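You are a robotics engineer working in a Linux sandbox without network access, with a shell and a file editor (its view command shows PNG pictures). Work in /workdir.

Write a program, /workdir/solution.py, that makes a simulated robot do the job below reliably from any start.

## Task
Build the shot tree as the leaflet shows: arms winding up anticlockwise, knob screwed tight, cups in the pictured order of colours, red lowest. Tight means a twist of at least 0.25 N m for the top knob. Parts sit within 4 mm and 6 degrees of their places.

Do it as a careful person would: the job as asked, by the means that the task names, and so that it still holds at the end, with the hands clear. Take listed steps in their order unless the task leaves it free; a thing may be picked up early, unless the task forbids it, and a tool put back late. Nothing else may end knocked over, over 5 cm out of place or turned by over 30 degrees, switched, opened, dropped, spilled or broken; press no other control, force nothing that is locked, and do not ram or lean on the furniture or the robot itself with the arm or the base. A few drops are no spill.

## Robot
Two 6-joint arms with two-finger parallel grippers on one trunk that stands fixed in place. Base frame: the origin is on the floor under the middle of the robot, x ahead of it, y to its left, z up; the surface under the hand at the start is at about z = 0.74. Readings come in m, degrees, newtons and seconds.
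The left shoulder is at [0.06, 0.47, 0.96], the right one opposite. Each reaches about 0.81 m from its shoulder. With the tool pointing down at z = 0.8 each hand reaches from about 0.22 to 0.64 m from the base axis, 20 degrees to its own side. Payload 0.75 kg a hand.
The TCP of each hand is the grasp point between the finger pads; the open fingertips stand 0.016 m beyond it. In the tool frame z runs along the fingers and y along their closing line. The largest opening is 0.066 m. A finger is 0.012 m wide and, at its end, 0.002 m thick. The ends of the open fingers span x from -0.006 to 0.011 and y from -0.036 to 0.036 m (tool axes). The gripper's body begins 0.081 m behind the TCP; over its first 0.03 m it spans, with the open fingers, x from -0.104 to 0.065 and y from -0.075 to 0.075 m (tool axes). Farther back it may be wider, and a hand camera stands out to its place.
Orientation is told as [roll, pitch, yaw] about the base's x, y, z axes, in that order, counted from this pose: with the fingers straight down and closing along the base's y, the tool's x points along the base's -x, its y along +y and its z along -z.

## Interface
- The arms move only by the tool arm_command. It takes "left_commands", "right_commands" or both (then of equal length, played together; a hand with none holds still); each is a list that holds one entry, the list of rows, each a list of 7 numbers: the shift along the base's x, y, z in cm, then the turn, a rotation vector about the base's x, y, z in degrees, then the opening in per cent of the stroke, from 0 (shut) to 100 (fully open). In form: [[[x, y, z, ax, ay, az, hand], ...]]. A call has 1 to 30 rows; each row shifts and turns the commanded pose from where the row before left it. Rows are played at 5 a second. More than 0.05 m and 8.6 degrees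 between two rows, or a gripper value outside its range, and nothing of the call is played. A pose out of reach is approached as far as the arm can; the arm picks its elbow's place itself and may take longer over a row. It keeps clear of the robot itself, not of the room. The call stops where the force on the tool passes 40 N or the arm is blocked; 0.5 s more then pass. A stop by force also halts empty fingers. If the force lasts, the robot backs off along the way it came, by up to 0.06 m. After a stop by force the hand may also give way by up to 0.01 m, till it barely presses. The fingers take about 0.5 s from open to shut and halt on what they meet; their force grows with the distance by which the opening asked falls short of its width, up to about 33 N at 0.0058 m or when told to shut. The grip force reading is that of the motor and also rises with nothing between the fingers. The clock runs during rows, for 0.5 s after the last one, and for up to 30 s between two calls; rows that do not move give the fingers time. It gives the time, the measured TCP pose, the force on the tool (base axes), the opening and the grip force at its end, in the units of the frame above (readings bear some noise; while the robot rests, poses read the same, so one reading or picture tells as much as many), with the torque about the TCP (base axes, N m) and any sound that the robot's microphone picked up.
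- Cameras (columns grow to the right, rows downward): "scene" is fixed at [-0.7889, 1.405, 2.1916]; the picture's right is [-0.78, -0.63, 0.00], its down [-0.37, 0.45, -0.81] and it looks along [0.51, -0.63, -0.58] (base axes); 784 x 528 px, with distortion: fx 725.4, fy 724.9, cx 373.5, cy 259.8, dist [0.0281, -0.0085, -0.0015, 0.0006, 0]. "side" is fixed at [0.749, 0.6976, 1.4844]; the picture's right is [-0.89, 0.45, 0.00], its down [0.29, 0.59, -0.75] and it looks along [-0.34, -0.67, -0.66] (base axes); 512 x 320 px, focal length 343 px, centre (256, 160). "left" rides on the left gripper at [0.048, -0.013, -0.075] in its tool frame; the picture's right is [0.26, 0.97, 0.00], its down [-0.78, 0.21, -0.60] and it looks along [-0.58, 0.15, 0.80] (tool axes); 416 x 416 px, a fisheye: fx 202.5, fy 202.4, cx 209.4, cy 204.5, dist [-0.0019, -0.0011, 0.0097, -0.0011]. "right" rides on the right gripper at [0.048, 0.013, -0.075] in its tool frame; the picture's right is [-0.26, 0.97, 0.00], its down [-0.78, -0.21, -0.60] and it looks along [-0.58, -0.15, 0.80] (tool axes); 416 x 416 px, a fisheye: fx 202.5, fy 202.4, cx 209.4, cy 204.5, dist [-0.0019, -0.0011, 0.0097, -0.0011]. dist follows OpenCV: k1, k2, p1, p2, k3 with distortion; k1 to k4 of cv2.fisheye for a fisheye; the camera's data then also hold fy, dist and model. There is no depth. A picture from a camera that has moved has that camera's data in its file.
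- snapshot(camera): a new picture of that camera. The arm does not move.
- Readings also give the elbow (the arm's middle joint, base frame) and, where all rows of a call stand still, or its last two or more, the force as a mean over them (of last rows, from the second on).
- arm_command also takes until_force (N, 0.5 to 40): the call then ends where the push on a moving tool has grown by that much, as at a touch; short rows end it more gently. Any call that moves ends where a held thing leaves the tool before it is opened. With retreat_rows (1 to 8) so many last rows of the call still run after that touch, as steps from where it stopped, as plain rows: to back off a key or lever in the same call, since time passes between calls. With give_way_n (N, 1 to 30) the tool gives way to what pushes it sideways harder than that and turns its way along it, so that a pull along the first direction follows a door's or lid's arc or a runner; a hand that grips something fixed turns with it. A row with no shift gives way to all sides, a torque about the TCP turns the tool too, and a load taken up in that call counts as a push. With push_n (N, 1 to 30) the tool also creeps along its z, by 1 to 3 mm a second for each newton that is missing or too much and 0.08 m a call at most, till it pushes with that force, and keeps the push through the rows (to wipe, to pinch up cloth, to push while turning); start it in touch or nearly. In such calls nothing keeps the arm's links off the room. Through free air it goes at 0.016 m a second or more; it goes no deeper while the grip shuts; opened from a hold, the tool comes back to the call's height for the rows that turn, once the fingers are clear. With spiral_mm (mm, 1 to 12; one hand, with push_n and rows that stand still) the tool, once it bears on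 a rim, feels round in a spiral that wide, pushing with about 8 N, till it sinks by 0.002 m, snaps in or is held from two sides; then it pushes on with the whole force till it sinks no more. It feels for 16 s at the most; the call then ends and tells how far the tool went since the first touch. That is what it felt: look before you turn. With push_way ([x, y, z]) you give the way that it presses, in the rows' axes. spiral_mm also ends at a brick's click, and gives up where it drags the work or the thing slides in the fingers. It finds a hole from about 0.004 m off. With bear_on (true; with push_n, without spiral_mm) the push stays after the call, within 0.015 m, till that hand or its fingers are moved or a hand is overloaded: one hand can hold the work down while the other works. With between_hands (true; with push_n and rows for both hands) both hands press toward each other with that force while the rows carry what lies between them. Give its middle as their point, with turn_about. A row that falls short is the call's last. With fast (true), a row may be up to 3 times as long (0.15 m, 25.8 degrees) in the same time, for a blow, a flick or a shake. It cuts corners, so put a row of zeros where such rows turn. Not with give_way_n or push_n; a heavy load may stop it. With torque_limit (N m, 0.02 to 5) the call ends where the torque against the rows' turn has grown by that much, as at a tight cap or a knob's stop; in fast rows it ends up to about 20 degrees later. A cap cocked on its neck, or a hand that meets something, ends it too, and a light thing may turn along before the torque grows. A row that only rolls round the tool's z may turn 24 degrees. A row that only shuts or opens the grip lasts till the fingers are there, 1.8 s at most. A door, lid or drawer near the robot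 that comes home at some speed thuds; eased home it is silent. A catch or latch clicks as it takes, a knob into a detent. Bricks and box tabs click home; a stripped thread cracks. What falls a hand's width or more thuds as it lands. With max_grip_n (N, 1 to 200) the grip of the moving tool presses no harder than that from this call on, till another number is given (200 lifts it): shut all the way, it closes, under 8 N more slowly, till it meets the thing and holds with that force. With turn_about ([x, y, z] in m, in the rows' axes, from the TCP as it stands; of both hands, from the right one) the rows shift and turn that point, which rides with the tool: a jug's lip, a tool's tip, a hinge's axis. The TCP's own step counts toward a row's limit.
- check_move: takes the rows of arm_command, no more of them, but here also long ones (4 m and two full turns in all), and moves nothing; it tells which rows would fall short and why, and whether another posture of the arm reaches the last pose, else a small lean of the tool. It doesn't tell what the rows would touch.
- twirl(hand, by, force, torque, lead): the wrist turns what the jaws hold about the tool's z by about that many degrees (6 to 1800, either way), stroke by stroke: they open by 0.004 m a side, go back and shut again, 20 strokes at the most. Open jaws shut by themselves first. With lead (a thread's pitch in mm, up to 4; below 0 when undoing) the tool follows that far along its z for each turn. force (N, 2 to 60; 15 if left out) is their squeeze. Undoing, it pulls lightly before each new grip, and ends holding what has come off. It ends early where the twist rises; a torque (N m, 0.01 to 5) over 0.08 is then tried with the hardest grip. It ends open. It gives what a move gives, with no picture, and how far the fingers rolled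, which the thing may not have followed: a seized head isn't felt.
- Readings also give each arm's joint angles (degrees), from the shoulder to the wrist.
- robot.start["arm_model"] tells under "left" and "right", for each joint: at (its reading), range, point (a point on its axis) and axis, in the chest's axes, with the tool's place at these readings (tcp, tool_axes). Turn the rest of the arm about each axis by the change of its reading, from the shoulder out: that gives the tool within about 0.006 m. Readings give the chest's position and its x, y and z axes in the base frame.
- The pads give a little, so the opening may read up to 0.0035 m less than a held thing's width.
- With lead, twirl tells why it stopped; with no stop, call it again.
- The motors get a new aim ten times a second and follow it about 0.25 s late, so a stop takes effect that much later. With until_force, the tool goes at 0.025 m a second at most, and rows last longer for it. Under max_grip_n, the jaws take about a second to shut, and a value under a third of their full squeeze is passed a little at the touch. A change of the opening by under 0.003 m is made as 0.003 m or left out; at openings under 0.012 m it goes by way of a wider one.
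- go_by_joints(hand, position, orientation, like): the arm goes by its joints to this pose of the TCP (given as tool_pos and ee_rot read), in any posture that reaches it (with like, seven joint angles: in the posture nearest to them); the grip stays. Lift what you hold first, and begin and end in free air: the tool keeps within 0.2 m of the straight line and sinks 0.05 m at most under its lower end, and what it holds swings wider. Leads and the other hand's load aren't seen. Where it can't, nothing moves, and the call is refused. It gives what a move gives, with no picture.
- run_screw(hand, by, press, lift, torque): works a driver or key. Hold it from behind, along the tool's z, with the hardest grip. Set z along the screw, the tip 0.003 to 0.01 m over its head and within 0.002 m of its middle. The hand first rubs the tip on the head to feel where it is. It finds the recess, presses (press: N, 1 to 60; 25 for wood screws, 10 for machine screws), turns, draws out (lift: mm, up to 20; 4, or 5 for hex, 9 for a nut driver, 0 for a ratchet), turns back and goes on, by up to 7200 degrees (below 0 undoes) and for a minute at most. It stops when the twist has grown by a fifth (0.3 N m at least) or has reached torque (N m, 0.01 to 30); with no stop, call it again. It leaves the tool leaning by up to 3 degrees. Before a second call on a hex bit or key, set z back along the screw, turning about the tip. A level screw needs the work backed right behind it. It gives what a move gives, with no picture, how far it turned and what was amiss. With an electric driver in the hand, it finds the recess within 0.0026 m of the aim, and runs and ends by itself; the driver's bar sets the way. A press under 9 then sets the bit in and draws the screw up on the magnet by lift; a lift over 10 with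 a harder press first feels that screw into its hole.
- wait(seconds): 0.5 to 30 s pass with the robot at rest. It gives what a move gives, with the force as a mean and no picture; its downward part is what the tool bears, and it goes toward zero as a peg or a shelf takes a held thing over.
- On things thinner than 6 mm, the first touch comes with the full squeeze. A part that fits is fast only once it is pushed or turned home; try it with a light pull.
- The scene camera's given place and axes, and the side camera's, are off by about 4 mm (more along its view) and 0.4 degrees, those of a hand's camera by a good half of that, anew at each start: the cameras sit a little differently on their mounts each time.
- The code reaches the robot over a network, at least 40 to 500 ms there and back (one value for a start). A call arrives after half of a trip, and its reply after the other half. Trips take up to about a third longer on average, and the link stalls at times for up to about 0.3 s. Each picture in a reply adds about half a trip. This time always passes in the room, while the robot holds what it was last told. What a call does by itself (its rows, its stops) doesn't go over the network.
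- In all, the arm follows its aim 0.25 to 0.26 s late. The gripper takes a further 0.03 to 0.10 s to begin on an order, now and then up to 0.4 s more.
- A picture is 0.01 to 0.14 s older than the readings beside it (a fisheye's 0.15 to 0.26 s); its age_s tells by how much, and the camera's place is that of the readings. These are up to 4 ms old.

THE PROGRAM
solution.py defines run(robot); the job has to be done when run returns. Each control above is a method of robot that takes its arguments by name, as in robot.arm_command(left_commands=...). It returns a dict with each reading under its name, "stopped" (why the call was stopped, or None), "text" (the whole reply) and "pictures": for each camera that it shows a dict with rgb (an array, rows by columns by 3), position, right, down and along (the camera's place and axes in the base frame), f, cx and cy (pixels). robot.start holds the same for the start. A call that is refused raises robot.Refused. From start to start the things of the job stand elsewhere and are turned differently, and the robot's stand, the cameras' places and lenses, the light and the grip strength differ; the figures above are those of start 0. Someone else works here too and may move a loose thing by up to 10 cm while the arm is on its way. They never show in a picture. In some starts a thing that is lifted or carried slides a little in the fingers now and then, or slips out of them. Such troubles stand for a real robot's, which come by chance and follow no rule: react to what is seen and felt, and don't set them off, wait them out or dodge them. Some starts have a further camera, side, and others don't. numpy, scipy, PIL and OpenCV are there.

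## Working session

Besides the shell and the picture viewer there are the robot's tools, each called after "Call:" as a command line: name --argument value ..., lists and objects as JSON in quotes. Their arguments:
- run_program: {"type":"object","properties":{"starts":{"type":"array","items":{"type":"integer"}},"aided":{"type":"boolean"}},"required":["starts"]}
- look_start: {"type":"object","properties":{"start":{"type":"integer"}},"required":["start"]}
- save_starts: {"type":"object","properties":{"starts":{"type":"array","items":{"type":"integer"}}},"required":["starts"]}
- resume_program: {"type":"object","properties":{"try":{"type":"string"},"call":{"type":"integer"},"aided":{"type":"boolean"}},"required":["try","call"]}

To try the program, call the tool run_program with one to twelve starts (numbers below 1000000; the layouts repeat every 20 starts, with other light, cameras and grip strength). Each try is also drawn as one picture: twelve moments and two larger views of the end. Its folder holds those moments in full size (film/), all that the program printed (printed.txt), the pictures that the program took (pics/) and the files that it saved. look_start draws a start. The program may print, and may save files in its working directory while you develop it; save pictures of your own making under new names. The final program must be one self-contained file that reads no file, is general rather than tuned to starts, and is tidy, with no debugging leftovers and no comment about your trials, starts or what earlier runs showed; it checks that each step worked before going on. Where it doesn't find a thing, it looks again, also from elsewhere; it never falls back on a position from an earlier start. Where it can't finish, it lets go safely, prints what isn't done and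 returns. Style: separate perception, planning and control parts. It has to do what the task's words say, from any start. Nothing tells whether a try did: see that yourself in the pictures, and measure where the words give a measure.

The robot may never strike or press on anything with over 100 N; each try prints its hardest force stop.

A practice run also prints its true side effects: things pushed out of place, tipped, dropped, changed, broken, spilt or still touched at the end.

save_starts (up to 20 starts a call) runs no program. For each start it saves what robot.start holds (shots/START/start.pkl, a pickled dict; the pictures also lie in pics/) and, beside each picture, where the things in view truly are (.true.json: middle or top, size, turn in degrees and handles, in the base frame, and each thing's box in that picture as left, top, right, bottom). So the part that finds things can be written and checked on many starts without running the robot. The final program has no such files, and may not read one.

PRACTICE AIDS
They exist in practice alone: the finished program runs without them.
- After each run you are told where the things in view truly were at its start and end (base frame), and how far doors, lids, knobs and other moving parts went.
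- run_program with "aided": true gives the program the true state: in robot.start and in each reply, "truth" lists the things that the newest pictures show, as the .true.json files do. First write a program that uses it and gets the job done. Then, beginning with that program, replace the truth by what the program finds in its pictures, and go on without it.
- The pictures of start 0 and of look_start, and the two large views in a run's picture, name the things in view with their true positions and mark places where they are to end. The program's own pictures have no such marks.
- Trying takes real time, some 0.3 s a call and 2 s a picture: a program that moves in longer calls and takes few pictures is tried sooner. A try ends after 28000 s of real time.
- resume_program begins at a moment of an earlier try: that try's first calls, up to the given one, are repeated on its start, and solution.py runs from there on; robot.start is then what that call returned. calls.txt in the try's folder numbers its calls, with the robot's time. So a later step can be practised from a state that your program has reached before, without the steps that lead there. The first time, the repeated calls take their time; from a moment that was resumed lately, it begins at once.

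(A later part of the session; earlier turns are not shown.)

```bash
cd /workdir && sed -n 1,420p final.py
```

```text
"""Builds the shot tree: eight arms up the post, the knob screwed tight, eight cups on the dishes.

Perception calibrates both robot arms against the things on the table and keeps a map of these things.
Planning picks grasps, places to hand things over and free paths on that map.
Control turns joint paths into rows for the robot. The job strings the steps together and checks each.
Lengths are in metres, angles in radians, poses 4 x 4 matrices; z = 0 is the table top.
"""
import itertools
from collections import Counter, namedtuple
from functools import partial

import cv2
import numpy as np
from scipy.optimize import least_squares
from scipy.sparse.csgraph import dijkstra
from scipy.spatial import ConvexHull
from scipy.spatial.transform import Rotation

MM = 1e-3
DEG = np.pi / 180
TURN = 2 * np.pi
UP = np.array([0.0, 0.0, 1.0])
SIDES = {"right": -1, "left": 1}
COLOUR_ORDER = ["red", "orange", "yellow", "green", "teal", "blue", "purple", "pink"]


class Trouble(Exception):
    """A step did not work."""


# ======================================================================================================
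# Geometry
# ======================================================================================================

def rot(axis, angle):
    """Rotation matrices about a coordinate axis (0, 1 or 2) for one angle or an array of them."""
    angle = np.asarray(angle, float)
    i, j = (axis + 1) % 3, (axis + 2) % 3
    R = np.zeros(angle.shape + (3, 3))
    R[..., axis, axis] = 1
    R[..., i, i] = R[..., j, j] = np.cos(angle)
    R[..., j, i] = np.sin(angle)
    R[..., i, j] = -np.sin(angle)
    return R


def pose(R=np.eye(3), p=(0, 0, 0)):
    R, p = np.asarray(R, float), np.asarray(p, float)
    T = np.zeros(np.broadcast_shapes(R.shape[:-2], p.shape[:-1]) + (4, 4))
    T[..., :3, :3], T[..., :3, 3], T[..., 3, 3] = R, p, 1
    return T


def flat_pose(x, y, yaw=0.0, z=0.0):
    return pose(rot(2, yaw), (x, y, z))


def raised(T, height):
    """The pose moved up by a height, or by each of an array of heights."""
    return pose(p=np.multiply.outer(height, UP)) @ T


def invert(T):
    return np.linalg.inv(T)


def moved(T, points):
    return points @ np.swapaxes(T[..., :3, :3], -1, -2) + T[..., None, :3, 3]


def from_twist(x):
    return pose(cv2.Rodrigues(np.array(x[3:], float))[0], x[:3])


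def to_twist(T):
    return np.r_[T[:3, 3], Rotation.from_matrix(T[:3, :3]).as_rotvec()]


def adjoint(T):
    """Carries a small twist from the frame T into the frame that T is given in."""
    A = np.zeros((6, 6))
    A[:3, :3] = A[3:, 3:] = T[:3, :3]
    A[:3, 3:] = np.cross(T[:3, 3], T[:3, :3].T).T
    return A


def unit(v):
    return v / (np.linalg.norm(v, axis=-1, keepdims=True) + 1e-12)


def wrap(angle, period=TURN):
    return (angle + period / 2) % period - period / 2


def yaw_of(T):
    return np.arctan2(T[1, 0], T[0, 0])


def tilt_of(T):
    return np.arccos(np.clip(T[..., 2, 2], -1, 1))


def between(A, B, shares):
    """Poses on the straight way from A to B."""
    turn = Rotation.from_matrix(B[:3, :3] @ A[:3, :3].T).as_rotvec()
    return pose(Rotation.from_rotvec(np.outer(shares, turn)).as_matrix() @ A[:3, :3],
                A[:3, 3] + np.outer(shares, B[:3, 3] - A[:3, 3]))


def apart(A, B):
    """Distance and angle between two poses."""
    twist = to_twist(invert(A) @ B)
    return np.linalg.norm(twist[:3]), np.linalg.norm(twist[3:])


def eased(rows):
    """Shares of a way, one a row, that start and end slowly."""
    t = np.arange(1, rows + 1) / rows
    return t - np.sin(TURN * t) / (3 * np.pi)


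def spread(shift, turn):
    """Covariance of a twist; shift in mm and turn in degrees, each one number or three."""
    return np.diag(np.r_[np.ones(3) * shift * MM, np.ones(3) * turn * DEG] ** 2)


# ======================================================================================================
# The robot's build
# ======================================================================================================

TABLE_HEIGHT = 0.74
SHOULDER = {side: np.array([0.06, 0.47 * sign, 0.96 - TABLE_HEIGHT]) for side, sign in SIDES.items()}
UPPER_ARM, ELBOW_KINK = np.hypot(0.3, 0.05955), np.arctan2(0.05955, 0.3)
FOREARM, WRIST_TO_TCP = 0.3, 0.1997
JOINT_MIN = np.array([-110, -95, 25, -150, 12, -171]) * DEG
JOINT_MAX = np.array([110, 70, 168, 150, 122, 171]) * DEG
FINGERS_DOWN = np.diag([-1.0, 1.0, -1.0])
FLANGE_TO_TOOL = rot(1, np.pi / 2)
TRUNK_EDGE = np.array([0.182, 0.135])  # x and z of the upper front edge that the robot keeps its hands off
STROKE = 0.066
PINCH = np.array([0.004, 0.0, 0.012])  # where the fingertips touch a thing, in the tool frame


def forward(side, q):
    """Elbow, wrist and tool pose for joint angles q[..., 6]."""
    swing = rot(2, q[..., 0])
    elbow = SHOULDER[side] + UPPER_ARM * (swing @ rot(1, q[..., 1] + ELBOW_KINK))[..., 2]
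    forearm = swing @ rot(1, q[..., 1] + q[..., 2] - np.pi / 2)
    wrist = elbow + FOREARM * forearm[..., 0]
    flange = forearm @ rot(0, q[..., 3]) @ rot(1, q[..., 4]) @ rot(0, q[..., 5])
    return elbow, wrist, pose(flange @ FLANGE_TO_TOOL, wrist + WRIST_TO_TCP * flange[..., 0])


def inverse(side, T):
    """Joint angles for tool poses T[..., 4, 4]; a pose out of reach gives a straight elbow."""
    wrist = T[..., :3, 3] - WRIST_TO_TCP * T[..., :3, 2] - SHOULDER[side]
    out, height = np.hypot(wrist[..., 0], wrist[..., 1]), wrist[..., 2]
    span = np.hypot(out, height)
    bend = np.arccos(np.clip((UPPER_ARM ** 2 + span ** 2 - FOREARM ** 2) / (2 * UPPER_ARM * span), -1, 1))
    lean = np.arctan2(out, height) - bend
    dip = np.arctan2(UPPER_ARM * np.cos(lean) - height, out - UPPER_ARM * np.sin(lean))
    swing = np.arctan2(wrist[..., 1], wrist[..., 0])
    M = np.swapaxes(rot(2, swing) @ rot(1, dip), -1, -2) @ T[..., :3, :3] @ FLANGE_TO_TOOL.T
    return np.stack([swing, lean - ELBOW_KINK, dip + np.pi / 2 - lean + ELBOW_KINK,
                     np.arctan2(M[..., 1, 0], -M[..., 2, 0]), np.arccos(np.clip(M[..., 0, 0], -1, 1)),
                     np.arctan2(M[..., 0, 1], M[..., 0, 2])], -1)


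def within_limits(q):
    return ((q >= JOINT_MIN) & (q <= JOINT_MAX)).all(-1)


def gravity_levers(side, q):
    """How strongly the arm's weight loads each joint, as lever lengths."""
    elbow, wrist, tool = forward(side, q)
    out = rot(2, q[..., 0])[..., 0]
    forearm = unit(wrist - elbow)
    hand = 0.05 * tool[..., :3, 2]
    at_elbow = wrist - elbow + hand
    at_shoulder = at_elbow + 1.5 * (elbow - SHOULDER[side])
    pitch_axis = unit(np.cross(forearm, hand))
    zero = np.zeros(q.shape[:-1])
    return np.stack([zero, (at_shoulder * out).sum(-1), (at_elbow * out).sum(-1),
                     -np.cross(forearm, hand)[..., 2], -np.cross(pitch_axis, hand)[..., 2], zero], -1)


def leaning(azimuth, tilt, camera_on_top):
    """Tool orientation whose fingers lean by tilt toward an azimuth and close along a level line."""
    return rot(2, azimuth) @ rot(1, -np.asarray(tilt)) @ FINGERS_DOWN @ rot(2, np.pi * np.asarray(camera_on_top))


def pinching(point, R):
    """Tool pose with orientation R that has its fingertips at a point."""
    return pose(R, point - R @ PINCH)


def swung(angle):
    """A turn about the line between the fingertips, in the tool's frame."""
    return pinching(PINCH, rot(1, angle))


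# Balls (x, y, z, radius; mm) that cover a finger, with y counted outward from its pad, and the rest of a hand.
FINGER_BALLS = MM * np.array([
    (4, 2, 11, 5), (3, 4, -1, 8), (2, 7, -16, 11), (-7, 10, -33, 11), (11, 10, -33, 11),
    (-11, 16, -54, 15), (15, 16, -54, 15), (0, 20, -72, 18)])
BODY_BALLS = MM * np.array(
    [(x, y, -97, 19) for x in (-12, 12) for y in (-60, -30, 0, 30, 60)]
    + [(0, y, -127, 28) for y in (-45, 0, 45)] + [(0, 0, -160, 38), (0, 0, -200, 40)]
    + [(-88, -8, -113, 26), (-88, 8, -113, 26), (-50, 0, -112, 20), (47, -12, -90, 19), (47, 12, -90, 19)])
# Convex pieces of a finger (mm) as the hand's own camera sees it.
FINGER_OUTLINE = [MM * np.array(piece) for piece in (
    [(x, y, 16) for x in (-2, 9.5) for y in (0, 2)] + [(x, y, -46) for x in (-21, 24) for y in (2.5, 24)],
    [(x, y, z) for x, z in ((-25, -46), (26, -44), (29, -55), (26, -72), (-25, -72)) for y in (5, 30)])]
RAIL_EDGE = MM * np.linspace((-30, -150, -63), (-30, 150, -63), 41)  # the hand's body hides all that is below it


def hand_balls(opening):
    finger = FINGER_BALLS + (0, opening / 2, 0, 0)
    return np.vstack([finger, finger * (1, -1, 1, 1), BODY_BALLS])


# ======================================================================================================
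# The parts' shapes
# ======================================================================================================

BASE_RADIUS, BASE_HEIGHT, FIRST_SEAT = 0.078, 0.012, 0.0335
POST_FLAT, POST_SHOULDER, POST_TOP, STUD_TOP = 0.012, 0.1945, 0.2005, 0.214
RING_FLAT, BORE_FLAT, RING_HEIGHT = 0.018, 0.01235, 0.021
ARM_LENGTH, DISH_RADIUS, DISH_HEIGHT, DISH_FLOOR = 0.098, 0.023, 0.014, 0.004
CUP_FOOT, CUP_RIM, CUP_HEIGHT = 0.017, 0.0225, 0.056
KNOB_RADIUS, KNURL_HEIGHT, KNOB_HEIGHT, THREAD_PITCH = 0.018, 0.013, 0.0365, 0.00125
FACET, CROWN = np.pi / 4, ARM_LENGTH + DISH_RADIUS

# layers: groups of convex pieces, later groups in front; hole: the two mouths of a bore;
# creases: sharp edges (both ends and both faces' normals);
# drums: upright cylinders (x, bottom, top, radius, bore) that fill the part.
Shape = namedtuple("Shape", "name layers hole creases drums centre")


def circle(radius, z, x=0.0, corners=32, phase=0.0):
    a = (np.arange(corners) + phase) * TURN / corners
    return np.c_[x + radius * np.cos(a), radius * np.sin(a), np.full(corners, z)]


def octagon(flat, z):
    return circle(flat / np.cos(FACET / 2), z, corners=8, phase=0.5)


def lathe(*profile, x=0.0, corners=32):
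    return np.vstack([circle(radius, z, x, corners) for radius, z in profile])


def creases_of(piece):
    hull = ConvexHull(piece)
    normals = hull.equations[:, :3]
    return np.array([(*piece[np.delete(hull.simplices[face], k)], normals[face], normals[other])
                     for face, others in enumerate(hull.neighbors) for k, other in enumerate(others)
                     if face < other and normals[face] @ normals[other] < 0.95])


RING = np.vstack([octagon(RING_FLAT, 0), octagon(RING_FLAT, RING_HEIGHT)])
BORE = (octagon(BORE_FLAT, 0), octagon(BORE_FLAT, RING_HEIGHT))
POST = np.vstack([octagon(POST_FLAT, FIRST_SEAT), octagon(POST_FLAT, POST_SHOULDER), octagon(0.009, POST_TOP)])
NO_CREASES = np.zeros((0, 4, 3))
ARM = Shape(
    "arm",
    [[RING, np.array(list(itertools.product((RING_FLAT, ARM_LENGTH - 0.022), (-0.005, 0.005), (0, 0.008)))),
      lathe((DISH_RADIUS, 0), (DISH_RADIUS, DISH_HEIGHT), x=ARM_LENGTH)]],
    BORE,
    np.array([c for c in creases_of(RING) if c[:2, 2].min() > 0]
             + [(a, b, UP, unit(-(a + b) * (1, 1, 0))) for a, b in zip(BORE[1], np.roll(BORE[1], 1, 0))]),
    np.array([(0, 0, RING_HEIGHT, 0.019, 0.0128), (ARM_LENGTH, 0, DISH_HEIGHT, DISH_RADIUS, 0)]
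             + [(x, 0, 0.008, 0.006, 0) for x in (0.025, 0.036, 0.047, 0.058, 0.069)]),
    np.array([0.05, 0, 0.008]))
CUP = Shape(
    "cup", [[lathe((CUP_FOOT, 0), (CUP_RIM, CUP_HEIGHT))]], (), NO_CREASES,
    np.array([(0, 0, 0.02, 0.019, 0), (0, 0.02, 0.04, 0.021, 0), (0, 0.04, CUP_HEIGHT, CUP_RIM, 0)]),
    np.array([0, 0, 0.03]))
KNOB = Shape(
    "knob",
    [[lathe((KNOB_RADIUS, 0), (KNOB_RADIUS, KNURL_HEIGHT)),
      lathe((0.0073, KNURL_HEIGHT), (0.0122, 0.0287), (0.00785, KNOB_HEIGHT))]], (), NO_CREASES,
    np.array([(0, 0, KNURL_HEIGHT, KNOB_RADIUS, 0), (0, KNURL_HEIGHT, KNOB_HEIGHT, 0.0122, 0)]),
    np.array([0, 0, 0.013]))
TREE = Shape(
    "tree",
    [[lathe((BASE_RADIUS, 0), (BASE_RADIUS, BASE_HEIGHT), corners=64)],
     [POST, lathe((0.004, POST_TOP), (0.004, STUD_TOP), corners=16)]], (),
    np.array([c for c in creases_of(POST) if c[:2, 2].max() > FIRST_SEAT]),
    np.array([(0, 0, BASE_HEIGHT, BASE_RADIUS, 0), (0, 0, FIRST_SEAT, 0.019, 0), (0, 0, POST_TOP, 0.0125, 0),
              (0, 0, STUD_TOP, 0.004, 0)]),
    np.array([0, 0, 0.006]))
IN_DISH = flat_pose(ARM_LENGTH, 0, 0, DISH_FLOOR)


def seat(level):
    """Pose of the arm on that level (0 is the lowest) in the frame of the base."""
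    return flat_pose(0, 0, level * FACET, FIRST_SEAT + level * RING_HEIGHT)


def resting(shape, R):
    """The poses in which a part with the orientations R touches the table."""
    return pose(R, np.multiply.outer(-(R[..., 2, :] @ np.vstack(shape.layers[0]).T).min(-1), UP))


def balls_of(shape):
    """Balls (x, y, z, radius) that roughly cover a part."""
    x, bottom, top, radius, _ = shape.drums.T
    half = np.minimum(radius, (top - bottom) / 2 + 0.002)
    balls = []
    for k in range(len(x)):
        inner = radius[k] - half[k]
        centres = circle(inner, (bottom[k] + top[k]) / 2, x[k], 6 if inner > 0.002 else 1)
        balls.append(np.c_[centres, np.full(len(centres), half[k])])
    return np.vstack(balls)




# ======================================================================================================
# Perception: pictures
# ======================================================================================================

# Middle and half width of each colour's hues, in degrees.
HUES = {"red": (359, 10), "orange": (19, 10), "gold": (44, 17), "yellow": (53, 10), "green": (118, 25),
        "teal": (178, 18), "blue": (226, 16), "purple": (268, 18), "pink": (332, 14)}
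WORK_AREA = np.array([(0.2, -0.62), (0.86, 0.62)])


def camera_reading(picture):
    u, _, v = np.linalg.svd(np.array([picture["right"], picture["down"], picture["along"]], float).T)
    return pose(u @ v, np.array(picture["position"]) - TABLE_HEIGHT * UP)


def ramp(value, start, end):
    return np.clip((value - start) / (end - start), 0, 1)


def sample(image, pixels):
    """Values of an image at pixels[..., 2]; zero outside it."""
    flat = np.asarray(pixels, np.float32).reshape(len(pixels), -1, 2)
    values = cv2.remap(image, flat, None, cv2.INTER_LINEAR, borderValue=0)
    return values.reshape(pixels.shape[:-1] + image.shape[2:])


def on_level(origin, directions, height):
    """Where rays meet a level plane; rays that miss it end far away."""
    return origin + directions * ((height - origin[2]) / np.minimum(directions[..., 2:], -0.01))


def in_work_area(points, margin=0.0):
    return ((points[..., :2] > WORK_AREA[0] - margin) & (points[..., :2] < WORK_AREA[1] + margin)).all(-1)


class View:
    """A picture of a hand's fisheye camera, with the joint readings and the opening that go with it."""

    def __init__(self, side, picture, mount, q, opening):
        self.side, self.q = side, q
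        self.focal = np.array([picture["f"], picture["fy"]])
        self.middle = np.array([picture["cx"], picture["cy"]])
        self.bend = np.r_[picture["dist"][::-1], 1]
        self.read = self.camera = forward(side, q)[2] @ mount  # the map corrects the camera's pose
        self.size = picture["rgb"].shape[:2]
        self.clear = self.unhidden(invert(mount), opening)
        light = (picture["rgb"] / np.float32(255)) ** 2.2
        self.light = light / self.table_colour(light)
        self.tone = self.light ** (1 / 2.2)
        self.hsv = cv2.cvtColor(cv2.GaussianBlur(self.tone, (0, 0), 0.6), cv2.COLOR_RGB2HSV)
        dx, dy = (cv2.Sobel(self.tone, cv2.CV_32F, *order, scale=1 / 8) for order in ((1, 0), (0, 1)))
        self.slopes = np.dstack([(dx * dx).mean(2), 2 * (dx * dy).mean(2), (dy * dy).mean(2)])
        self.likenesses = {}

    def distorted(self, angle):
        return angle * np.polyval(self.bend, angle ** 2)

    def project(self, points):
        """Pixels of points given in the camera's frame."""
        off_axis = np.hypot(points[..., 0], points[..., 1]) + 1e-12
        scale = self.distorted(np.arctan2(off_axis, points[..., 2])) / off_axis
        return self.middle + self.focal * points[..., :2] * scale[..., None]

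    def rays(self, pixels):
        flat = (pixels - self.middle) / self.focal
        off_axis = np.linalg.norm(flat, axis=-1, keepdims=True) + 1e-12
        angles = np.linspace(0, 1.55, 200)
        angle = np.interp(off_axis, self.distorted(angles), angles)
        return np.concatenate([flat * np.sin(angle) / off_axis, np.cos(angle)], -1)

    def unhidden(self, from_tool, opening):
        """Mask of the pixels inside the lens's circle that the hand itself does not cover."""
        mask = np.zeros(self.size, np.uint8)
        cv2.circle(mask, tuple(int(c) for c in self.middle), int(1.13 * self.focal[0]), 1, -1)
        rail = self.project(moved(from_tool, RAIL_EDGE))
        cv2.fillPoly(mask, [np.vstack([rail, rail[[-1, 0]] + (0, self.size[0])]).round().astype(np.int32)], 0)
        for piece, sign in itertools.product(FINGER_OUTLINE, (1, -1)):
            piece = (piece + (0, opening / 2, 0)) * (1, sign, 1)
            self.paint(mask, moved(from_tool, np.linspace(piece[:, None], piece[None], 7).reshape(-1, 3)), 0)
        return cv2.erode(mask, np.ones((7, 7), np.uint8), borderValue=0).astype(np.float32)

    def paint(self, mask, points, value):
        cv2.fillConvexPoly(mask, cv2.convexHull(self.project(points).round().astype(np.int32)), value)

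    def table_colour(self, light):
        rows, columns = np.nonzero(self.clear[::4, ::4])
        spots = on_level(self.read[:3, 3], self.rays(4.0 * np.c_[columns, rows]) @ self.read[:3, :3].T, 0)
        colours = light[::4, ::4][rows, columns]
        on_table = in_work_area(spots, -0.08)
        colours = colours[on_table] if on_table.sum() > 200 else colours
        low, high = np.percentile(colours.min(1), (50, 90))
        return np.median(colours[(colours.min(1) >= low) & (colours.min(1) <= high)], 0) + np.float32(1e-3)

    def likeness(self, colour):
        """For each pixel, from 0 to 1, how much it looks like a part of that colour."""
        if colour not in self.likenesses:
            hue, saturation, value = np.moveaxis(self.hsv, 2, 0)
            if colour == "dark":
                like = ramp(value, 0.62, 0.42) * ramp(saturation * value, 0.2, 0.12)
            else:
                middle, width = HUES[colour]
```

```bash
cd /workdir && cat build.py; sed -n 420,900p final.py
```

```text
"concatenates src into one file without the trace calls, and lists unused names"
import ast,glob,re,sys
src=''.join(open(f).read() for f in sorted(glob.glob('/workdir/src/?_*.py')))
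drop=set()
for n in ast.walk(ast.parse(src)):
    if isinstance(n,ast.Expr) and isinstance(n.value,ast.Call) and getattr(n.value.func,'id',None)=='trace': drop|=set(range(n.lineno,n.end_lineno+1))
out=''.join(l for i,l in enumerate(src.splitlines(True),1) if i not in drop).rstrip()+'\n'
tree=ast.parse(out); open('/workdir/final.py','w').write(out)
words=re.findall(r'[A-Za-z_]\w*',re.sub(r'""".*?"""|#[^\n]*','',out,flags=re.S))
print('once only:',sorted({n for x in ast.walk(tree) for n in ([x.id] if isinstance(x,ast.Name) and isinstance(x.ctx,ast.Store) else [x.name] if isinstance(x,(ast.FunctionDef,ast.ClassDef)) else [x.attr] if isinstance(x,ast.Attribute) and isinstance(x.ctx,ast.Store) else [a.asname or a.name for a in x.names] if isinstance(x,(ast.Import,ast.ImportFrom)) else []) if words.count(n)==1}))
for f in ast.walk(tree):
    if isinstance(f,ast.FunctionDef):
        st={x.id for x in ast.walk(f) if isinstance(x,ast.Name) and isinstance(x.ctx,ast.Store)}|{a.arg for a in f.args.args}; ld={x.id for x in ast.walk(f) if isinstance(x,ast.Name) and isinstance(x.ctx,ast.Load)}
        if st-ld-{'_','self'}: print('unused in',f.name,st-ld-{'_','self'})
import builtins,symtable
g={};exec(compile(out,'final','exec'),g)
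def walk(t):
    for s in t.get_symbols():
        if s.is_global() and s.is_referenced() and s.get_name() not in g and not hasattr(builtins,s.get_name()): print('undefined',s.get_name(),t.get_name())
    for c in t.get_children(): walk(c)
walk(symtable.symtable(out,'final','exec'))
print('lines',out.count('\n'),'long:',[i for i,l in enumerate(out.splitlines(),1) if len(l)>120])
                middle, width = HUES[colour]
                like = ramp(np.abs(wrap(hue - middle, 360)), width + 3, width - 3)
                like = like * ramp(saturation, 0.15, 0.35) * ramp(value, 0.08, 0.16)
                if colour == "gold":
                    like = np.maximum(like, ramp(value, 1.15, 1.25))
            self.likenesses[colour] = like.astype(np.float32)
        return self.likenesses[colour]


# ======================================================================================================
# Perception: fitting a part's edges to a picture
# ======================================================================================================

# points and normals in the part's frame; outer tells the outline from creases.
Edges = namedtuple("Edges", "points normals outer")
# information and evidence: normal equations of the twist; quality: share of the outline that was found.
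Fit = namedtuple("Fit", "twist information evidence quality surprise")


def along_edges(starts, ends, eye, step):
    """Points a given angle apart on a chain of straight edges, with normals square to the line of sight."""
    lengths = np.linalg.norm(unit(starts - eye) - unit(ends - eye), axis=1) + 1e-9
    reached = np.r_[0, np.cumsum(lengths)]
    places = np.arange(step / 2, reached[-1], step)
    k = np.searchsorted(reached, places) - 1
    near, far = np.linalg.norm(starts[k] - eye, axis=1), np.linalg.norm(ends[k] - eye, axis=1)
    share = (places - reached[k]) / lengths[k]
    points = starts[k] + (ends - starts)[k] * (share * near / (share * near + (1 - share) * far))[:, None]
    return points, unit(np.cross((ends - starts)[k], points - eye))


def edges_of(shape, eye, step):
    """The edges of a part that show from an eye in its frame."""
    def rim(piece):
        rays = unit(piece - eye)
        axis = unit(rays.mean(0))
        right = unit(np.cross(axis, (0.3, 0.5, 0.8)))
        flat = rays @ np.c_[right, np.cross(axis, right)] / np.maximum(rays @ axis, 1e-3)[:, None]
        corners = piece[cv2.convexHull((1000 * flat).astype(np.float32), returnPoints=False)[:, 0]]
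        return corners, np.roll(corners, -1, 0)

    def depth(points, loop):
        return -(unit(points - eye) @ unit(np.cross(loop[1] - loop[0], loop[0] - eye)).T).max(1)

    found = []
    loops = [(layer, rim(piece)) for layer, pieces in enumerate(shape.layers) for piece in pieces]
    for layer, loop in loops:
        points, normals = along_edges(*loop, eye, step)
        keep = np.ones(len(points), bool)
        for other_layer, other in loops:
            if other is not loop and other_layer >= layer:
                keep &= depth(points, other) < -step / 2
        found.append((points[keep], normals[keep], np.ones(keep.sum(), bool)))
    mouths = [rim(mouth) for mouth in shape.hole]
    for loop, other in zip(mouths, mouths[::-1]):
        points, normals = along_edges(*loop, eye, step)
        keep = depth(points, other) > step / 2
        found.append((points[keep], -normals[keep], np.ones(keep.sum(), bool)))
    facing = (unit(eye - shape.creases[:, :1]) * shape.creases[:, 2:]).sum(2).min(1) > 0.09
    if facing.any() and np.linalg.norm(shape.creases[:, 0] - eye, axis=1).min() < 0.2:
        points, normals = along_edges(shape.creases[facing, 0], shape.creases[facing, 1], eye, step)
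        found.append((points, normals, np.zeros(len(points), bool)))
    return Edges(*map(np.concatenate, zip(*found)))


def project_edges(view, T, edges):
    """Pixels and normals of edges for a pose T in the camera's frame, and the pixels' change with its twist."""
    points = moved(T, edges.points)
    pixels = view.project(points)
    by_shift = np.stack([view.project(points + 1e-5 * axis) - pixels for axis in T[:3, :3].T], 2) / 1e-5
    normals = unit((by_shift @ edges.normals[:, :, None])[..., 0])
    return pixels, normals, np.concatenate([by_shift, np.cross(edges.points[:, None], by_shift)], 2)


def search_pose(view, T, edges, likeness, doubt):
    """The twist, within a covariance, that lays the edges best on the picture, by ever closer sampling."""
    some = slice(None, None, len(edges.points) // 120 + 1)
    edges = Edges(*(field[some] for field in edges))
    pixels, normals, change = project_edges(view, T, edges)
    across = (normals[:, :, None] * change).sum(1)
    products = np.c_[normals[:, 0] ** 2, normals.prod(1), normals[:, 1] ** 2]
    random = np.random.default_rng(0)
    stiffness = np.linalg.inv(doubt)
    middle, scatter = np.zeros(6), doubt
    for _ in range(6):
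        blur = np.sqrt(((across @ scatter) * across).sum(1).mean())
        if blur < 0.7:
            break
        twists = middle + random.standard_normal((300, 6)) @ np.linalg.cholesky(scatter).T
        twists[0] = middle
        tried = pixels + np.moveaxis(change @ twists.T, 2, 0)
        reach = np.clip(0.6 * blur, 1.5, 5) * normals
        step = sample(likeness, tried - reach) - sample(likeness, tried + reach)
        slope = np.sqrt(np.maximum((sample(view.slopes, tried) * products).sum(2), 0))
        score = (step * edges.outer + np.minimum(slope / 0.07, 1)).mean(1)
        score -= 0.008 * ((twists @ stiffness) * twists).sum(1)
        best = twists[np.argsort(-score)[:20]]
        middle, scatter = best[:10].mean(0), np.cov(best.T) + 0.03 * scatter
    return middle


def find_edges(view, pixels, normals, outer, likeness, reach):
    """Offsets along the normals to the likeliest edge in the picture, and how plain each one is (0 to 1)."""
    offsets = np.arange(-reach - 1.5, reach + 1.6, 0.5)
    lines = pixels[:, None] + normals[:, None] * offsets[:, None]
    aside = 0.8 * (normals[:, ::-1] * (1, -1))[:, None]
    light = (sample(view.light, lines + aside) + sample(view.light, lines - aside)) / 2
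    slope = np.linalg.norm(light[:, 1:-3] + light[:, :-4] - light[:, 3:-1] - light[:, 4:], axis=2)
    before, peak, after = slope[:, :-2], slope[:, 1:-1], slope[:, 2:]
    tone, like = light ** (1 / 2.2), sample(likeness, lines)
    plain = ramp(np.linalg.norm(tone[:, :-6] - tone[:, 6:], axis=2), 0.04, 0.25) * (peak >= before) * (peak > after)
    expected = 1 + 0.6 * outer[:, None] * (like[:, :-6] - like[:, 6:])
    k = np.argmax(plain * expected * np.exp(-0.5 * (offsets[3:-3] / reach) ** 2), 1)
    before, peak, after, plain = (a[np.arange(len(k)), k] for a in (before, peak, after, plain))
    return offsets[3:-3][k] + 0.25 * (before - after) / np.minimum(before - 2 * peak + after, -1e-6), plain


def fit_pose(view, T, edges, likeness, doubt):
    """Fits the twist of a part whose pose T in the camera's frame is known up to a covariance."""
    twist = np.r_[search_pose(view, T, edges, likeness, doubt), 0]  # the last entry widens the outline
    stiffness = np.diag(np.r_[np.zeros(6), 1 / 0.3 ** 2])
    stiffness[:6, :6] = np.linalg.inv(doubt)
    for reach in (3.0, 2.0, 1.5):
        pixels, normals, change = project_edges(view, T @ from_twist(twist[:6]), edges)
        offsets, plain = find_edges(view, pixels, normals, edges.outer, likeness, reach)
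        A = np.c_[(normals[:, :, None] * change).sum(1), edges.outer]
        target = offsets + A[:, :6] @ twist[:6]
        for _ in range(4):
            miss = target - A @ twist
            weighted = A.T * plain / (1 + (3 * miss / reach) ** 2) ** 2 / 0.45 ** 2
            twist = np.linalg.solve(weighted @ A + stiffness, weighted @ target)
    H, b = weighted @ A, weighted @ target
    widening = H[:6, 6] / (H[6, 6] + stiffness[6, 6])
    quality = np.mean(((np.abs(miss) < 1) & (plain > 0.3))[edges.outer])
    return Fit(twist[:6], H[:6, :6] - np.outer(widening, H[6, :6]), b[:6] - widening * b[6], quality,
               twist @ stiffness @ twist)


# ======================================================================================================
# Perception: the map
# ======================================================================================================

# What sets a robot arm's true pose apart from its readings: joint offsets, joint flex per lever, the twist of
# its stand, a slack that changes with the posture and the twist of its camera.
OFFSETS, FLEX, STAND, SLACK, MOUNT = range(5)
CALIBRATION_DOUBT = [np.eye(6) * (3 * DEG) ** 2, np.diag((np.array([0.01, 2, 2, 7, 7, 0.01]) * DEG) ** 2),
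                     spread(6, 0.1), spread(1.0, 0.25), spread(2.5, 0.25)]
MOST_BODIES = 18


class Body:
    """A part on the map. Its pose is kept in the frame of its holder: None, a side's hand or the tree."""

    def __init__(self, shape, colour, number):
        self.shape, self.colour = shape, colour
        self.slot = slice(60 + 6 * number, 66 + 6 * number)
        self.name = f"{colour} {shape.name}" if shape is CUP else shape.name
        self.holder, self.local = None, np.eye(4)
        self.lost = self.seen = self.missed = False
        self.hanging = 0.0  # how far above its seat an arm on the post may still be

    def astray(self):
        """Whether the part is lost, or what it stands on."""
        return self.lost or isinstance(self.holder, Body) and self.holder.astray()

    def centre(self):
        """The middle of the part, in its holder's frame."""
        return moved(self.local, self.shape.centre[None])[0]

    def awry(self):
        """Whether a loose part does not stand flat on the table."""
        return self.holder is None and (tilt_of(self.local) > 3 * DEG or self.local[2, 3] > 0.004)


class Drums:
    """The cylinders that fill some parts, for tests of what they hide and of what touches them."""

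    def __init__(self, placed):
        rows = [np.r_[moved(T, np.array([[x, 0, (bottom + top) / 2]]))[0], T[:3, 2], (top - bottom) / 2, radius, bore]
                for shape, T in placed for x, bottom, top, radius, bore in shape.drums]
        rows = np.reshape(rows, (-1, 9))
        self.middle, self.axis = rows[:, :3], rows[:, 3:6]
        self.half, self.radius, self.bore = rows[:, 6:].T

    def split(self, points):
        offset = points[..., None, :] - self.middle
        along = (offset * self.axis).sum(-1)
        return along, offset - along[..., None] * self.axis

    def hide(self, points, eye, margin):
        (start, off_start), (end, off_end) = self.split(points), self.split(eye)
        rise, run = end - start + 1e-9, off_end - off_start
        first, last = np.sort(np.clip([(-self.half - start) / rise, (self.half - start) / rise], 0, 1), 0)
        nearest = np.clip(-(off_start * run).sum(-1) / ((run * run).sum(-1) + 1e-12), first, last)
        entering, passing, leaving = (np.linalg.norm(off_start + t[..., None] * run, axis=-1)
                                      for t in (first, nearest, last))
        through_bore = np.maximum(entering, leaving) < self.bore - margin
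        return ((last > first) & (passing < self.radius + margin) & ~through_bore).any(1)

    def distance(self, points, limit=0.08):
        """From each point to the nearest drum, up to a limit; below zero inside one."""
        flat = points.reshape(-1, 3)
        result = np.full(len(flat), limit)
        bounds = np.hypot(self.half, self.radius) + limit
        squared = (flat ** 2).sum(1)[:, None] + (self.middle ** 2).sum(1) - flat @ (2 * self.middle.T)
        point, drum = np.nonzero(squared < bounds ** 2)
        along = ((flat[point] - self.middle[drum]) * self.axis[drum]).sum(1)
        out = np.sqrt(np.maximum(squared[point, drum] - along ** 2, 0)) - self.radius[drum]
        above = np.abs(along) - self.half[drum]
        gap = np.hypot(np.maximum(out, 0), np.maximum(above, 0)) + np.minimum(np.maximum(out, above), 0)
        np.minimum.at(result, point, gap)
        return result.reshape(points.shape[:-1])


class Map:
    """A Kalman filter over the calibration of both robot arms and the poses of all parts."""

    def __init__(self, mounts):
        self.mounts = mounts
        self.calibration = {side: np.zeros((5, 6)) for side in SIDES}
        self.posture = {side: np.zeros(6) for side in SIDES}
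        self.bodies = []
        self.doubt = np.zeros((60 + 6 * MOST_BODIES,) * 2)
        for side, (term, doubt) in itertools.product(SIDES, enumerate(CALIBRATION_DOUBT)):
            self.doubt[self.slot(side, term), self.slot(side, term)] = doubt

    @staticmethod
    def slot(side, term):
        first = 15 * (SIDES[side] + 1) + 6 * term
        return slice(first, first + 6)

    def true_joints(self, side, q):
        terms = self.calibration[side]
        return q + terms[OFFSETS] + terms[FLEX] * gravity_levers(side, q)

    def tool(self, side, q=None):
        """True pose of the tool at joint readings q, by default at the present ones."""
        terms = self.calibration[side]
        nominal = forward(side, self.true_joints(side, self.posture[side] if q is None else q))[2]
        return from_twist(terms[STAND]) @ nominal @ from_twist(terms[SLACK])

    def camera(self, side, q=None):
        return self.tool(side, q) @ self.mounts[side] @ from_twist(self.calibration[side][MOUNT])

    def readings(self, side, T):
        """Joint readings at which the tool truly has the poses T."""
        terms = self.calibration[side]
        q = inverse(side, invert(from_twist(terms[STAND])) @ T @ invert(from_twist(terms[SLACK]))) - terms[OFFSETS]
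        return q - terms[FLEX] * gravity_levers(side, q)

    def pose(self, body):
        if body.holder is None:
            return body.local
        return (self.tool(body.holder) if body.holder in SIDES else self.pose(body.holder)) @ body.local

    def placed(self, without=()):
        """Shapes and poses of the parts; an arm that may hang anywhere on the post comes several times."""
        return [(body.shape, raised(self.pose(body), height)) for body in self.bodies if body not in without
                for height in np.linspace(0, body.hanging, int(np.ceil(body.hanging / 0.016)) + 1)]

    def drums(self, without=()):
        return Drums(self.placed(without))

    def loose(self):
        """The parts that lie on the table."""
        return [body for body in self.bodies if body.holder is None and body.shape is not TREE]

    def add(self, shape, colour):
        self.bodies.append(Body(shape, colour, len(self.bodies)))
        return self.bodies[-1]

    def put(self, body, local, doubt, holder=None):
        """Starts a part's estimate afresh."""
        body.holder, body.local, body.lost = holder, local, False
        self.doubt[body.slot] = self.doubt[:, body.slot] = 0
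        self.loosen(body, doubt)

    def loosen(self, body, doubt):
        self.doubt[body.slot, body.slot] += doubt

    def move(self, side, q):
        """The arm has come to new joint readings: what is known of its slack fades with the way gone."""
        way = np.abs(q - self.posture[side]).max()
        kept, slot = np.exp(-way / (70 * DEG)) * (0.98 if way > 0.05 * DEG else 1), self.slot(side, SLACK)
        self.posture[side] = q
        self.calibration[side][SLACK] *= kept
        self.doubt[slot] *= kept
        self.doubt[:, slot] *= kept
        self.doubt[slot, slot] += (1 - kept ** 2) * CALIBRATION_DOUBT[SLACK]

    def tool_change(self, side):
        """How the tool's pose, as a twist in the base frame, depends on the filter's state."""
        J, q = np.zeros((6, len(self.doubt))), self.posture[side]
        tools = forward(side, self.true_joints(side, q) + 1e-6 * np.eye(7, 6))[2]
        D = tools[:6] @ invert(tools[6])
        by_joint = np.c_[D[:, :3, 3], D[:, 2, 1], D[:, 0, 2], D[:, 1, 0]].T / 1e-6
        J[:, self.slot(side, OFFSETS)], J[:, self.slot(side, FLEX)] = by_joint, by_joint * gravity_levers(side, q)
        J[:, self.slot(side, STAND)], J[:, self.slot(side, SLACK)] = np.eye(6), adjoint(tools[6])
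        return J

    def body_change(self, body):
        if body.holder is None:
            J = np.zeros((6, len(self.doubt)))
        else:
            J = self.tool_change(body.holder) if body.holder in SIDES else self.body_change(body.holder)
        J[:, body.slot] += adjoint(self.pose(body))
        return J

    def correct(self, J, fit, noise):
        """Takes in a fit of the twist J @ state, which is itself off by a covariance noise."""
        spill = self.doubt @ J.T
        gain = spill @ np.linalg.inv(np.eye(6) + fit.information @ (J @ spill + noise))
        step = gain @ fit.evidence
        self.doubt -= gain @ fit.information @ spill.T
        self.doubt = (self.doubt + self.doubt.T) / 2
        for side in SIDES:
            self.calibration[side] += step[self.slot(side, 0).start:][:30].reshape(5, 6)
        for body in self.bodies:
            body.local = body.local @ from_twist(step[body.slot])

    def visible_edges(self, view, body):
        """The edges of a part that a view should show, and their share of its outline."""
        camera, T = view.camera, self.pose(body)
        eye = (invert(T) @ camera)[:3, 3]
        distance = np.linalg.norm(eye - body.shape.centre)
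        edges = edges_of(body.shape, eye, 3 / view.focal[0])
        points = moved(T, edges.points)
        shown = sample(view.clear, view.project(moved(invert(camera), points))) > 0.99
        shown[shown] = ~self.drums([body]).hide(points[shown], camera[:3, 3], 0.005 * distance)
        return Edges(*(field[shown] for field in edges)), shown[edges.outer].mean()

    def measure(self, view, body, edges, extra=0.0):
        """Fits a part whose pose is in doubt by an extra covariance; gives the arguments for correct."""
        camera, T = view.camera, self.pose(body)
        J = self.body_change(body) - self.tool_change(view.side)
        J[:, self.slot(view.side, MOUNT)] -= adjoint(camera)
        J = adjoint(invert(T)) @ J
        noise = spread(0.1 + 0.7 * np.linalg.norm(T[:3, 3] - camera[:3, 3]), 0.05 if body.shape is TREE else 0.2)
        doubt = J @ self.doubt @ J.T + noise + extra
        if body.shape is not ARM and edges.outer.all():
            noise[5, 5] = 1.0  # a round outline tells nothing of the turn
        return J, fit_pose(view, invert(camera) @ T, edges, view.likeness(body.colour), doubt), noise

    def observe(self, view):
        """Corrects the map by a view. Gives the parts that are plainly not where the map has them."""
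        self.move(view.side, view.q)
        view.camera = self.camera(view.side)
        eye = view.camera[:3, 3]
        missing = []
        for body in sorted(self.bodies, key=lambda b: self.observing_order(b, eye)):
            body.seen = body.missed = False
            if body.astray() or body.hanging or np.linalg.norm(self.pose(body)[:3, 3] - eye) > 0.65:
                continue
            edges, share = self.visible_edges(view, body)
            if edges.outer.sum() < 12 or share < 0.15:
                continue
            J, fit, noise = self.measure(view, body, edges)
            if (fit.quality < 0.6 or fit.surprise > 30) and share > 0.4:
                extra = self.shove(body)
                retry = self.measure(view, body, edges, extra)[1]
                if retry.quality > 0.6 and (retry.quality > fit.quality + 0.15 or fit.surprise > 30):
                    self.loosen(body, extra)
                    fit = retry
            body.seen = fit.quality > 0.45 and fit.surprise < 40
            body.missed = not body.seen
            if body.seen:
                self.correct(J, fit, noise)
                view.camera = self.camera(view.side)
            elif share > 0.5 and self.filled(view, body) < 0.5:
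                missing.append(body)
        return missing

    def observing_order(self, body, eye):
        """Parts whose places are sure come first, as they pin down the camera for the others."""
        unsure = np.sqrt(np.trace(self.doubt[body.slot, body.slot][:3, :3]))
        return 50 * unsure + abs(np.linalg.norm(self.pose(body)[:3, 3] - eye) - 0.25)

    def shove(self, body):
        """Covariance of how a part may have been pushed or may have slid unnoticed."""
        if body.holder in SIDES:
            return spread(4, 6)
        if body.holder is not None:
            return spread(0, (0, 0, 3)) if body.shape is ARM else spread(2, (3, 3, 0))
        return spread((6, 6, 0.1), (0.1, 0.1, 5)) if tilt_of(body.local) < 0.1 else spread(5, 5)

    def filled(self, view, body):
        """How far the picture has a part's colour where the map has the part."""
        camera, points = view.camera, moved(self.pose(body), balls_of(body.shape)[:, :3])
        pixels = view.project(moved(invert(camera), points))
        shown = (sample(view.clear, pixels) > 0.99) & ~self.drums([body]).hide(points, camera[:3, 3], 0.002)
        return sample(view.likeness(body.colour), pixels)[shown].mean() if shown.any() else 1.0


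# ======================================================================================================
# Perception: finding the parts
# ======================================================================================================

GRID_STEP = 0.003
GRID = np.stack(np.meshgrid(*(np.arange(*span, GRID_STEP) for span in WORK_AREA.T), indexing="ij"), 2)
PLAIN_COLOURS = ["red", "green", "teal", "blue", "purple", "pink"]
ON_TABLE = spread((4, 4, 0.1), (0.1, 0.1, 4))
ASKEW_IN_DISH = IN_DISH @ pose(rot(2, np.arange(8) * FACET)) @ pose(rot(1, 42 * DEG), (-0.008, 0, 0.011))


def cup_blob(view, colour):
    """Pixel and rough place of the patch that looks most like the cup of that colour, or None."""
    _, labels, stats, middles = cv2.connectedComponentsWithStats((view.likeness(colour) > 0.5).astype(np.uint8))
    eye = view.read[:3, 3]
    places = on_level(eye, view.rays(middles) @ view.read[:3, :3].T, CUP.centre[2])
    areas = stats[:, 4] * (np.linalg.norm(places - eye, axis=1) / view.focal[0]) ** 2
    shown = np.bincount(labels.ravel(), view.clear.ravel()) / stats[:, 4]
    good = (areas > 0.001) & (areas < 0.006) & (shown > 0.9) & in_work_area(places, 0.08)
    good &= stats[:, 4] > 0.5 * stats[:, 2] * stats[:, 3]
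    k = np.argmax(good * stats[:, 4])
    return (middles[k], places[k]) if good.any() else None


def calibrate_roughly(world, views):
    """Finds the joint offsets that make all views agree on where the plainly coloured cups stand."""
    blobs = [(n, c, *blob) for n, view in enumerate(views) for c, colour in enumerate(PLAIN_COLOURS)
             if (blob := cup_blob(view, colour))]
    guess = np.array([np.median([place[:2] for _, k, _, place in blobs if k == c] or [(0.5, 0)], 0)
                      for c in range(len(PLAIN_COLOURS))])

    def misses(x, tolerance):
        for side, offsets in zip(SIDES, x[:12].reshape(2, 6)):
            world.calibration[side][OFFSETS] = 3 * DEG * offsets
        to_camera = [invert(world.camera(view.side, view.q)) for view in views]
        cups = np.c_[guess + 0.1 * x[12:].reshape(-1, 2), np.full(len(guess), CUP.centre[2])]
        off = np.array([views[n].project(moved(to_camera[n], cups[[c]]))[0] - pixel for n, c, pixel, _ in blobs])
        return np.r_[x, (off / 3 / np.sqrt(1 + (off ** 2).sum(1, keepdims=True) / tolerance ** 2)).ravel()]

    if len(blobs) < 12:
        raise Trouble("too few cups in sight")
    x = np.zeros(12 + guess.size)
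    for tolerance in (60, 20, 8):
        result = least_squares(misses, x, args=(tolerance,), xtol=1e-3, ftol=1e-3)
        x = result.x
    misses(x, 8)
    for view in views:
        view.camera = world.camera(view.side, view.q)
    slots = np.r_[tuple(world.slot(side, OFFSETS) for side in SIDES)]
    world.doubt[np.ix_(slots, slots)] = 2 * (3 * DEG) ** 2 * np.linalg.inv(result.jac.T @ result.jac)[:12, :12]


def overhead(world, views, colour, height):
    """A map of how much a level shows a colour in the views, leaving out what known parts cover."""
    points = np.dstack([GRID, np.full(GRID.shape[:2], height)])
    total, weight = np.zeros((2,) + GRID.shape[:2], np.float32)
    for view in views:
        camera = view.camera
        free = view.clear.copy()
        for body in world.bodies:
            if not body.astray():
                for piece in itertools.chain(*body.shape.layers):
                    view.paint(free, moved(invert(camera) @ world.pose(body), piece), 0)
        pixels = view.project(moved(invert(camera), points))
        steep = ramp(unit(camera[:3, 3] - points)[..., 2], 0.3, 0.8)
        seen = steep * sample(cv2.erode(free, np.ones((3, 3), np.uint8)), pixels)
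        total += seen * sample(view.likeness(colour), pixels)
        weight += seen
    return total / (weight + 0.03 * len(views))


def stencil(shape, T):
    """A filter that answers to the part's outline from above in a pose T."""
    half = int((np.abs(moved(T, np.vstack(shape.layers[0]))[:, :2]).max() + 0.016) / GRID_STEP)
    inside = np.zeros((2 * half + 1,) * 2, np.uint8)
    for piece, value in [(piece, 1) for piece in shape.layers[0]] + [(mouth, 0) for mouth in shape.hole]:
        cells = 16 * (moved(T, piece)[:, 1::-1] / GRID_STEP + half)
        cv2.fillConvexPoly(inside, cv2.convexHull(cells.astype(np.int32)), value, shift=4)
    gap = cv2.distanceTransform(1 - inside, cv2.DIST_L2, 3)
    around = (gap > 1.5) & (gap < 5)
    return (inside / inside.sum() - around / around.sum()).astype(np.float32)


def likely_poses(world, views, body, rest, count=1, near=None):
    """The best few (score, pose) for a part that lies on the table as it does in the pose rest."""
    shape = body.shape
    centre = moved(rest, shape.centre[None])[0]
    evidence = overhead(world, views, body.colour, centre[2])
```

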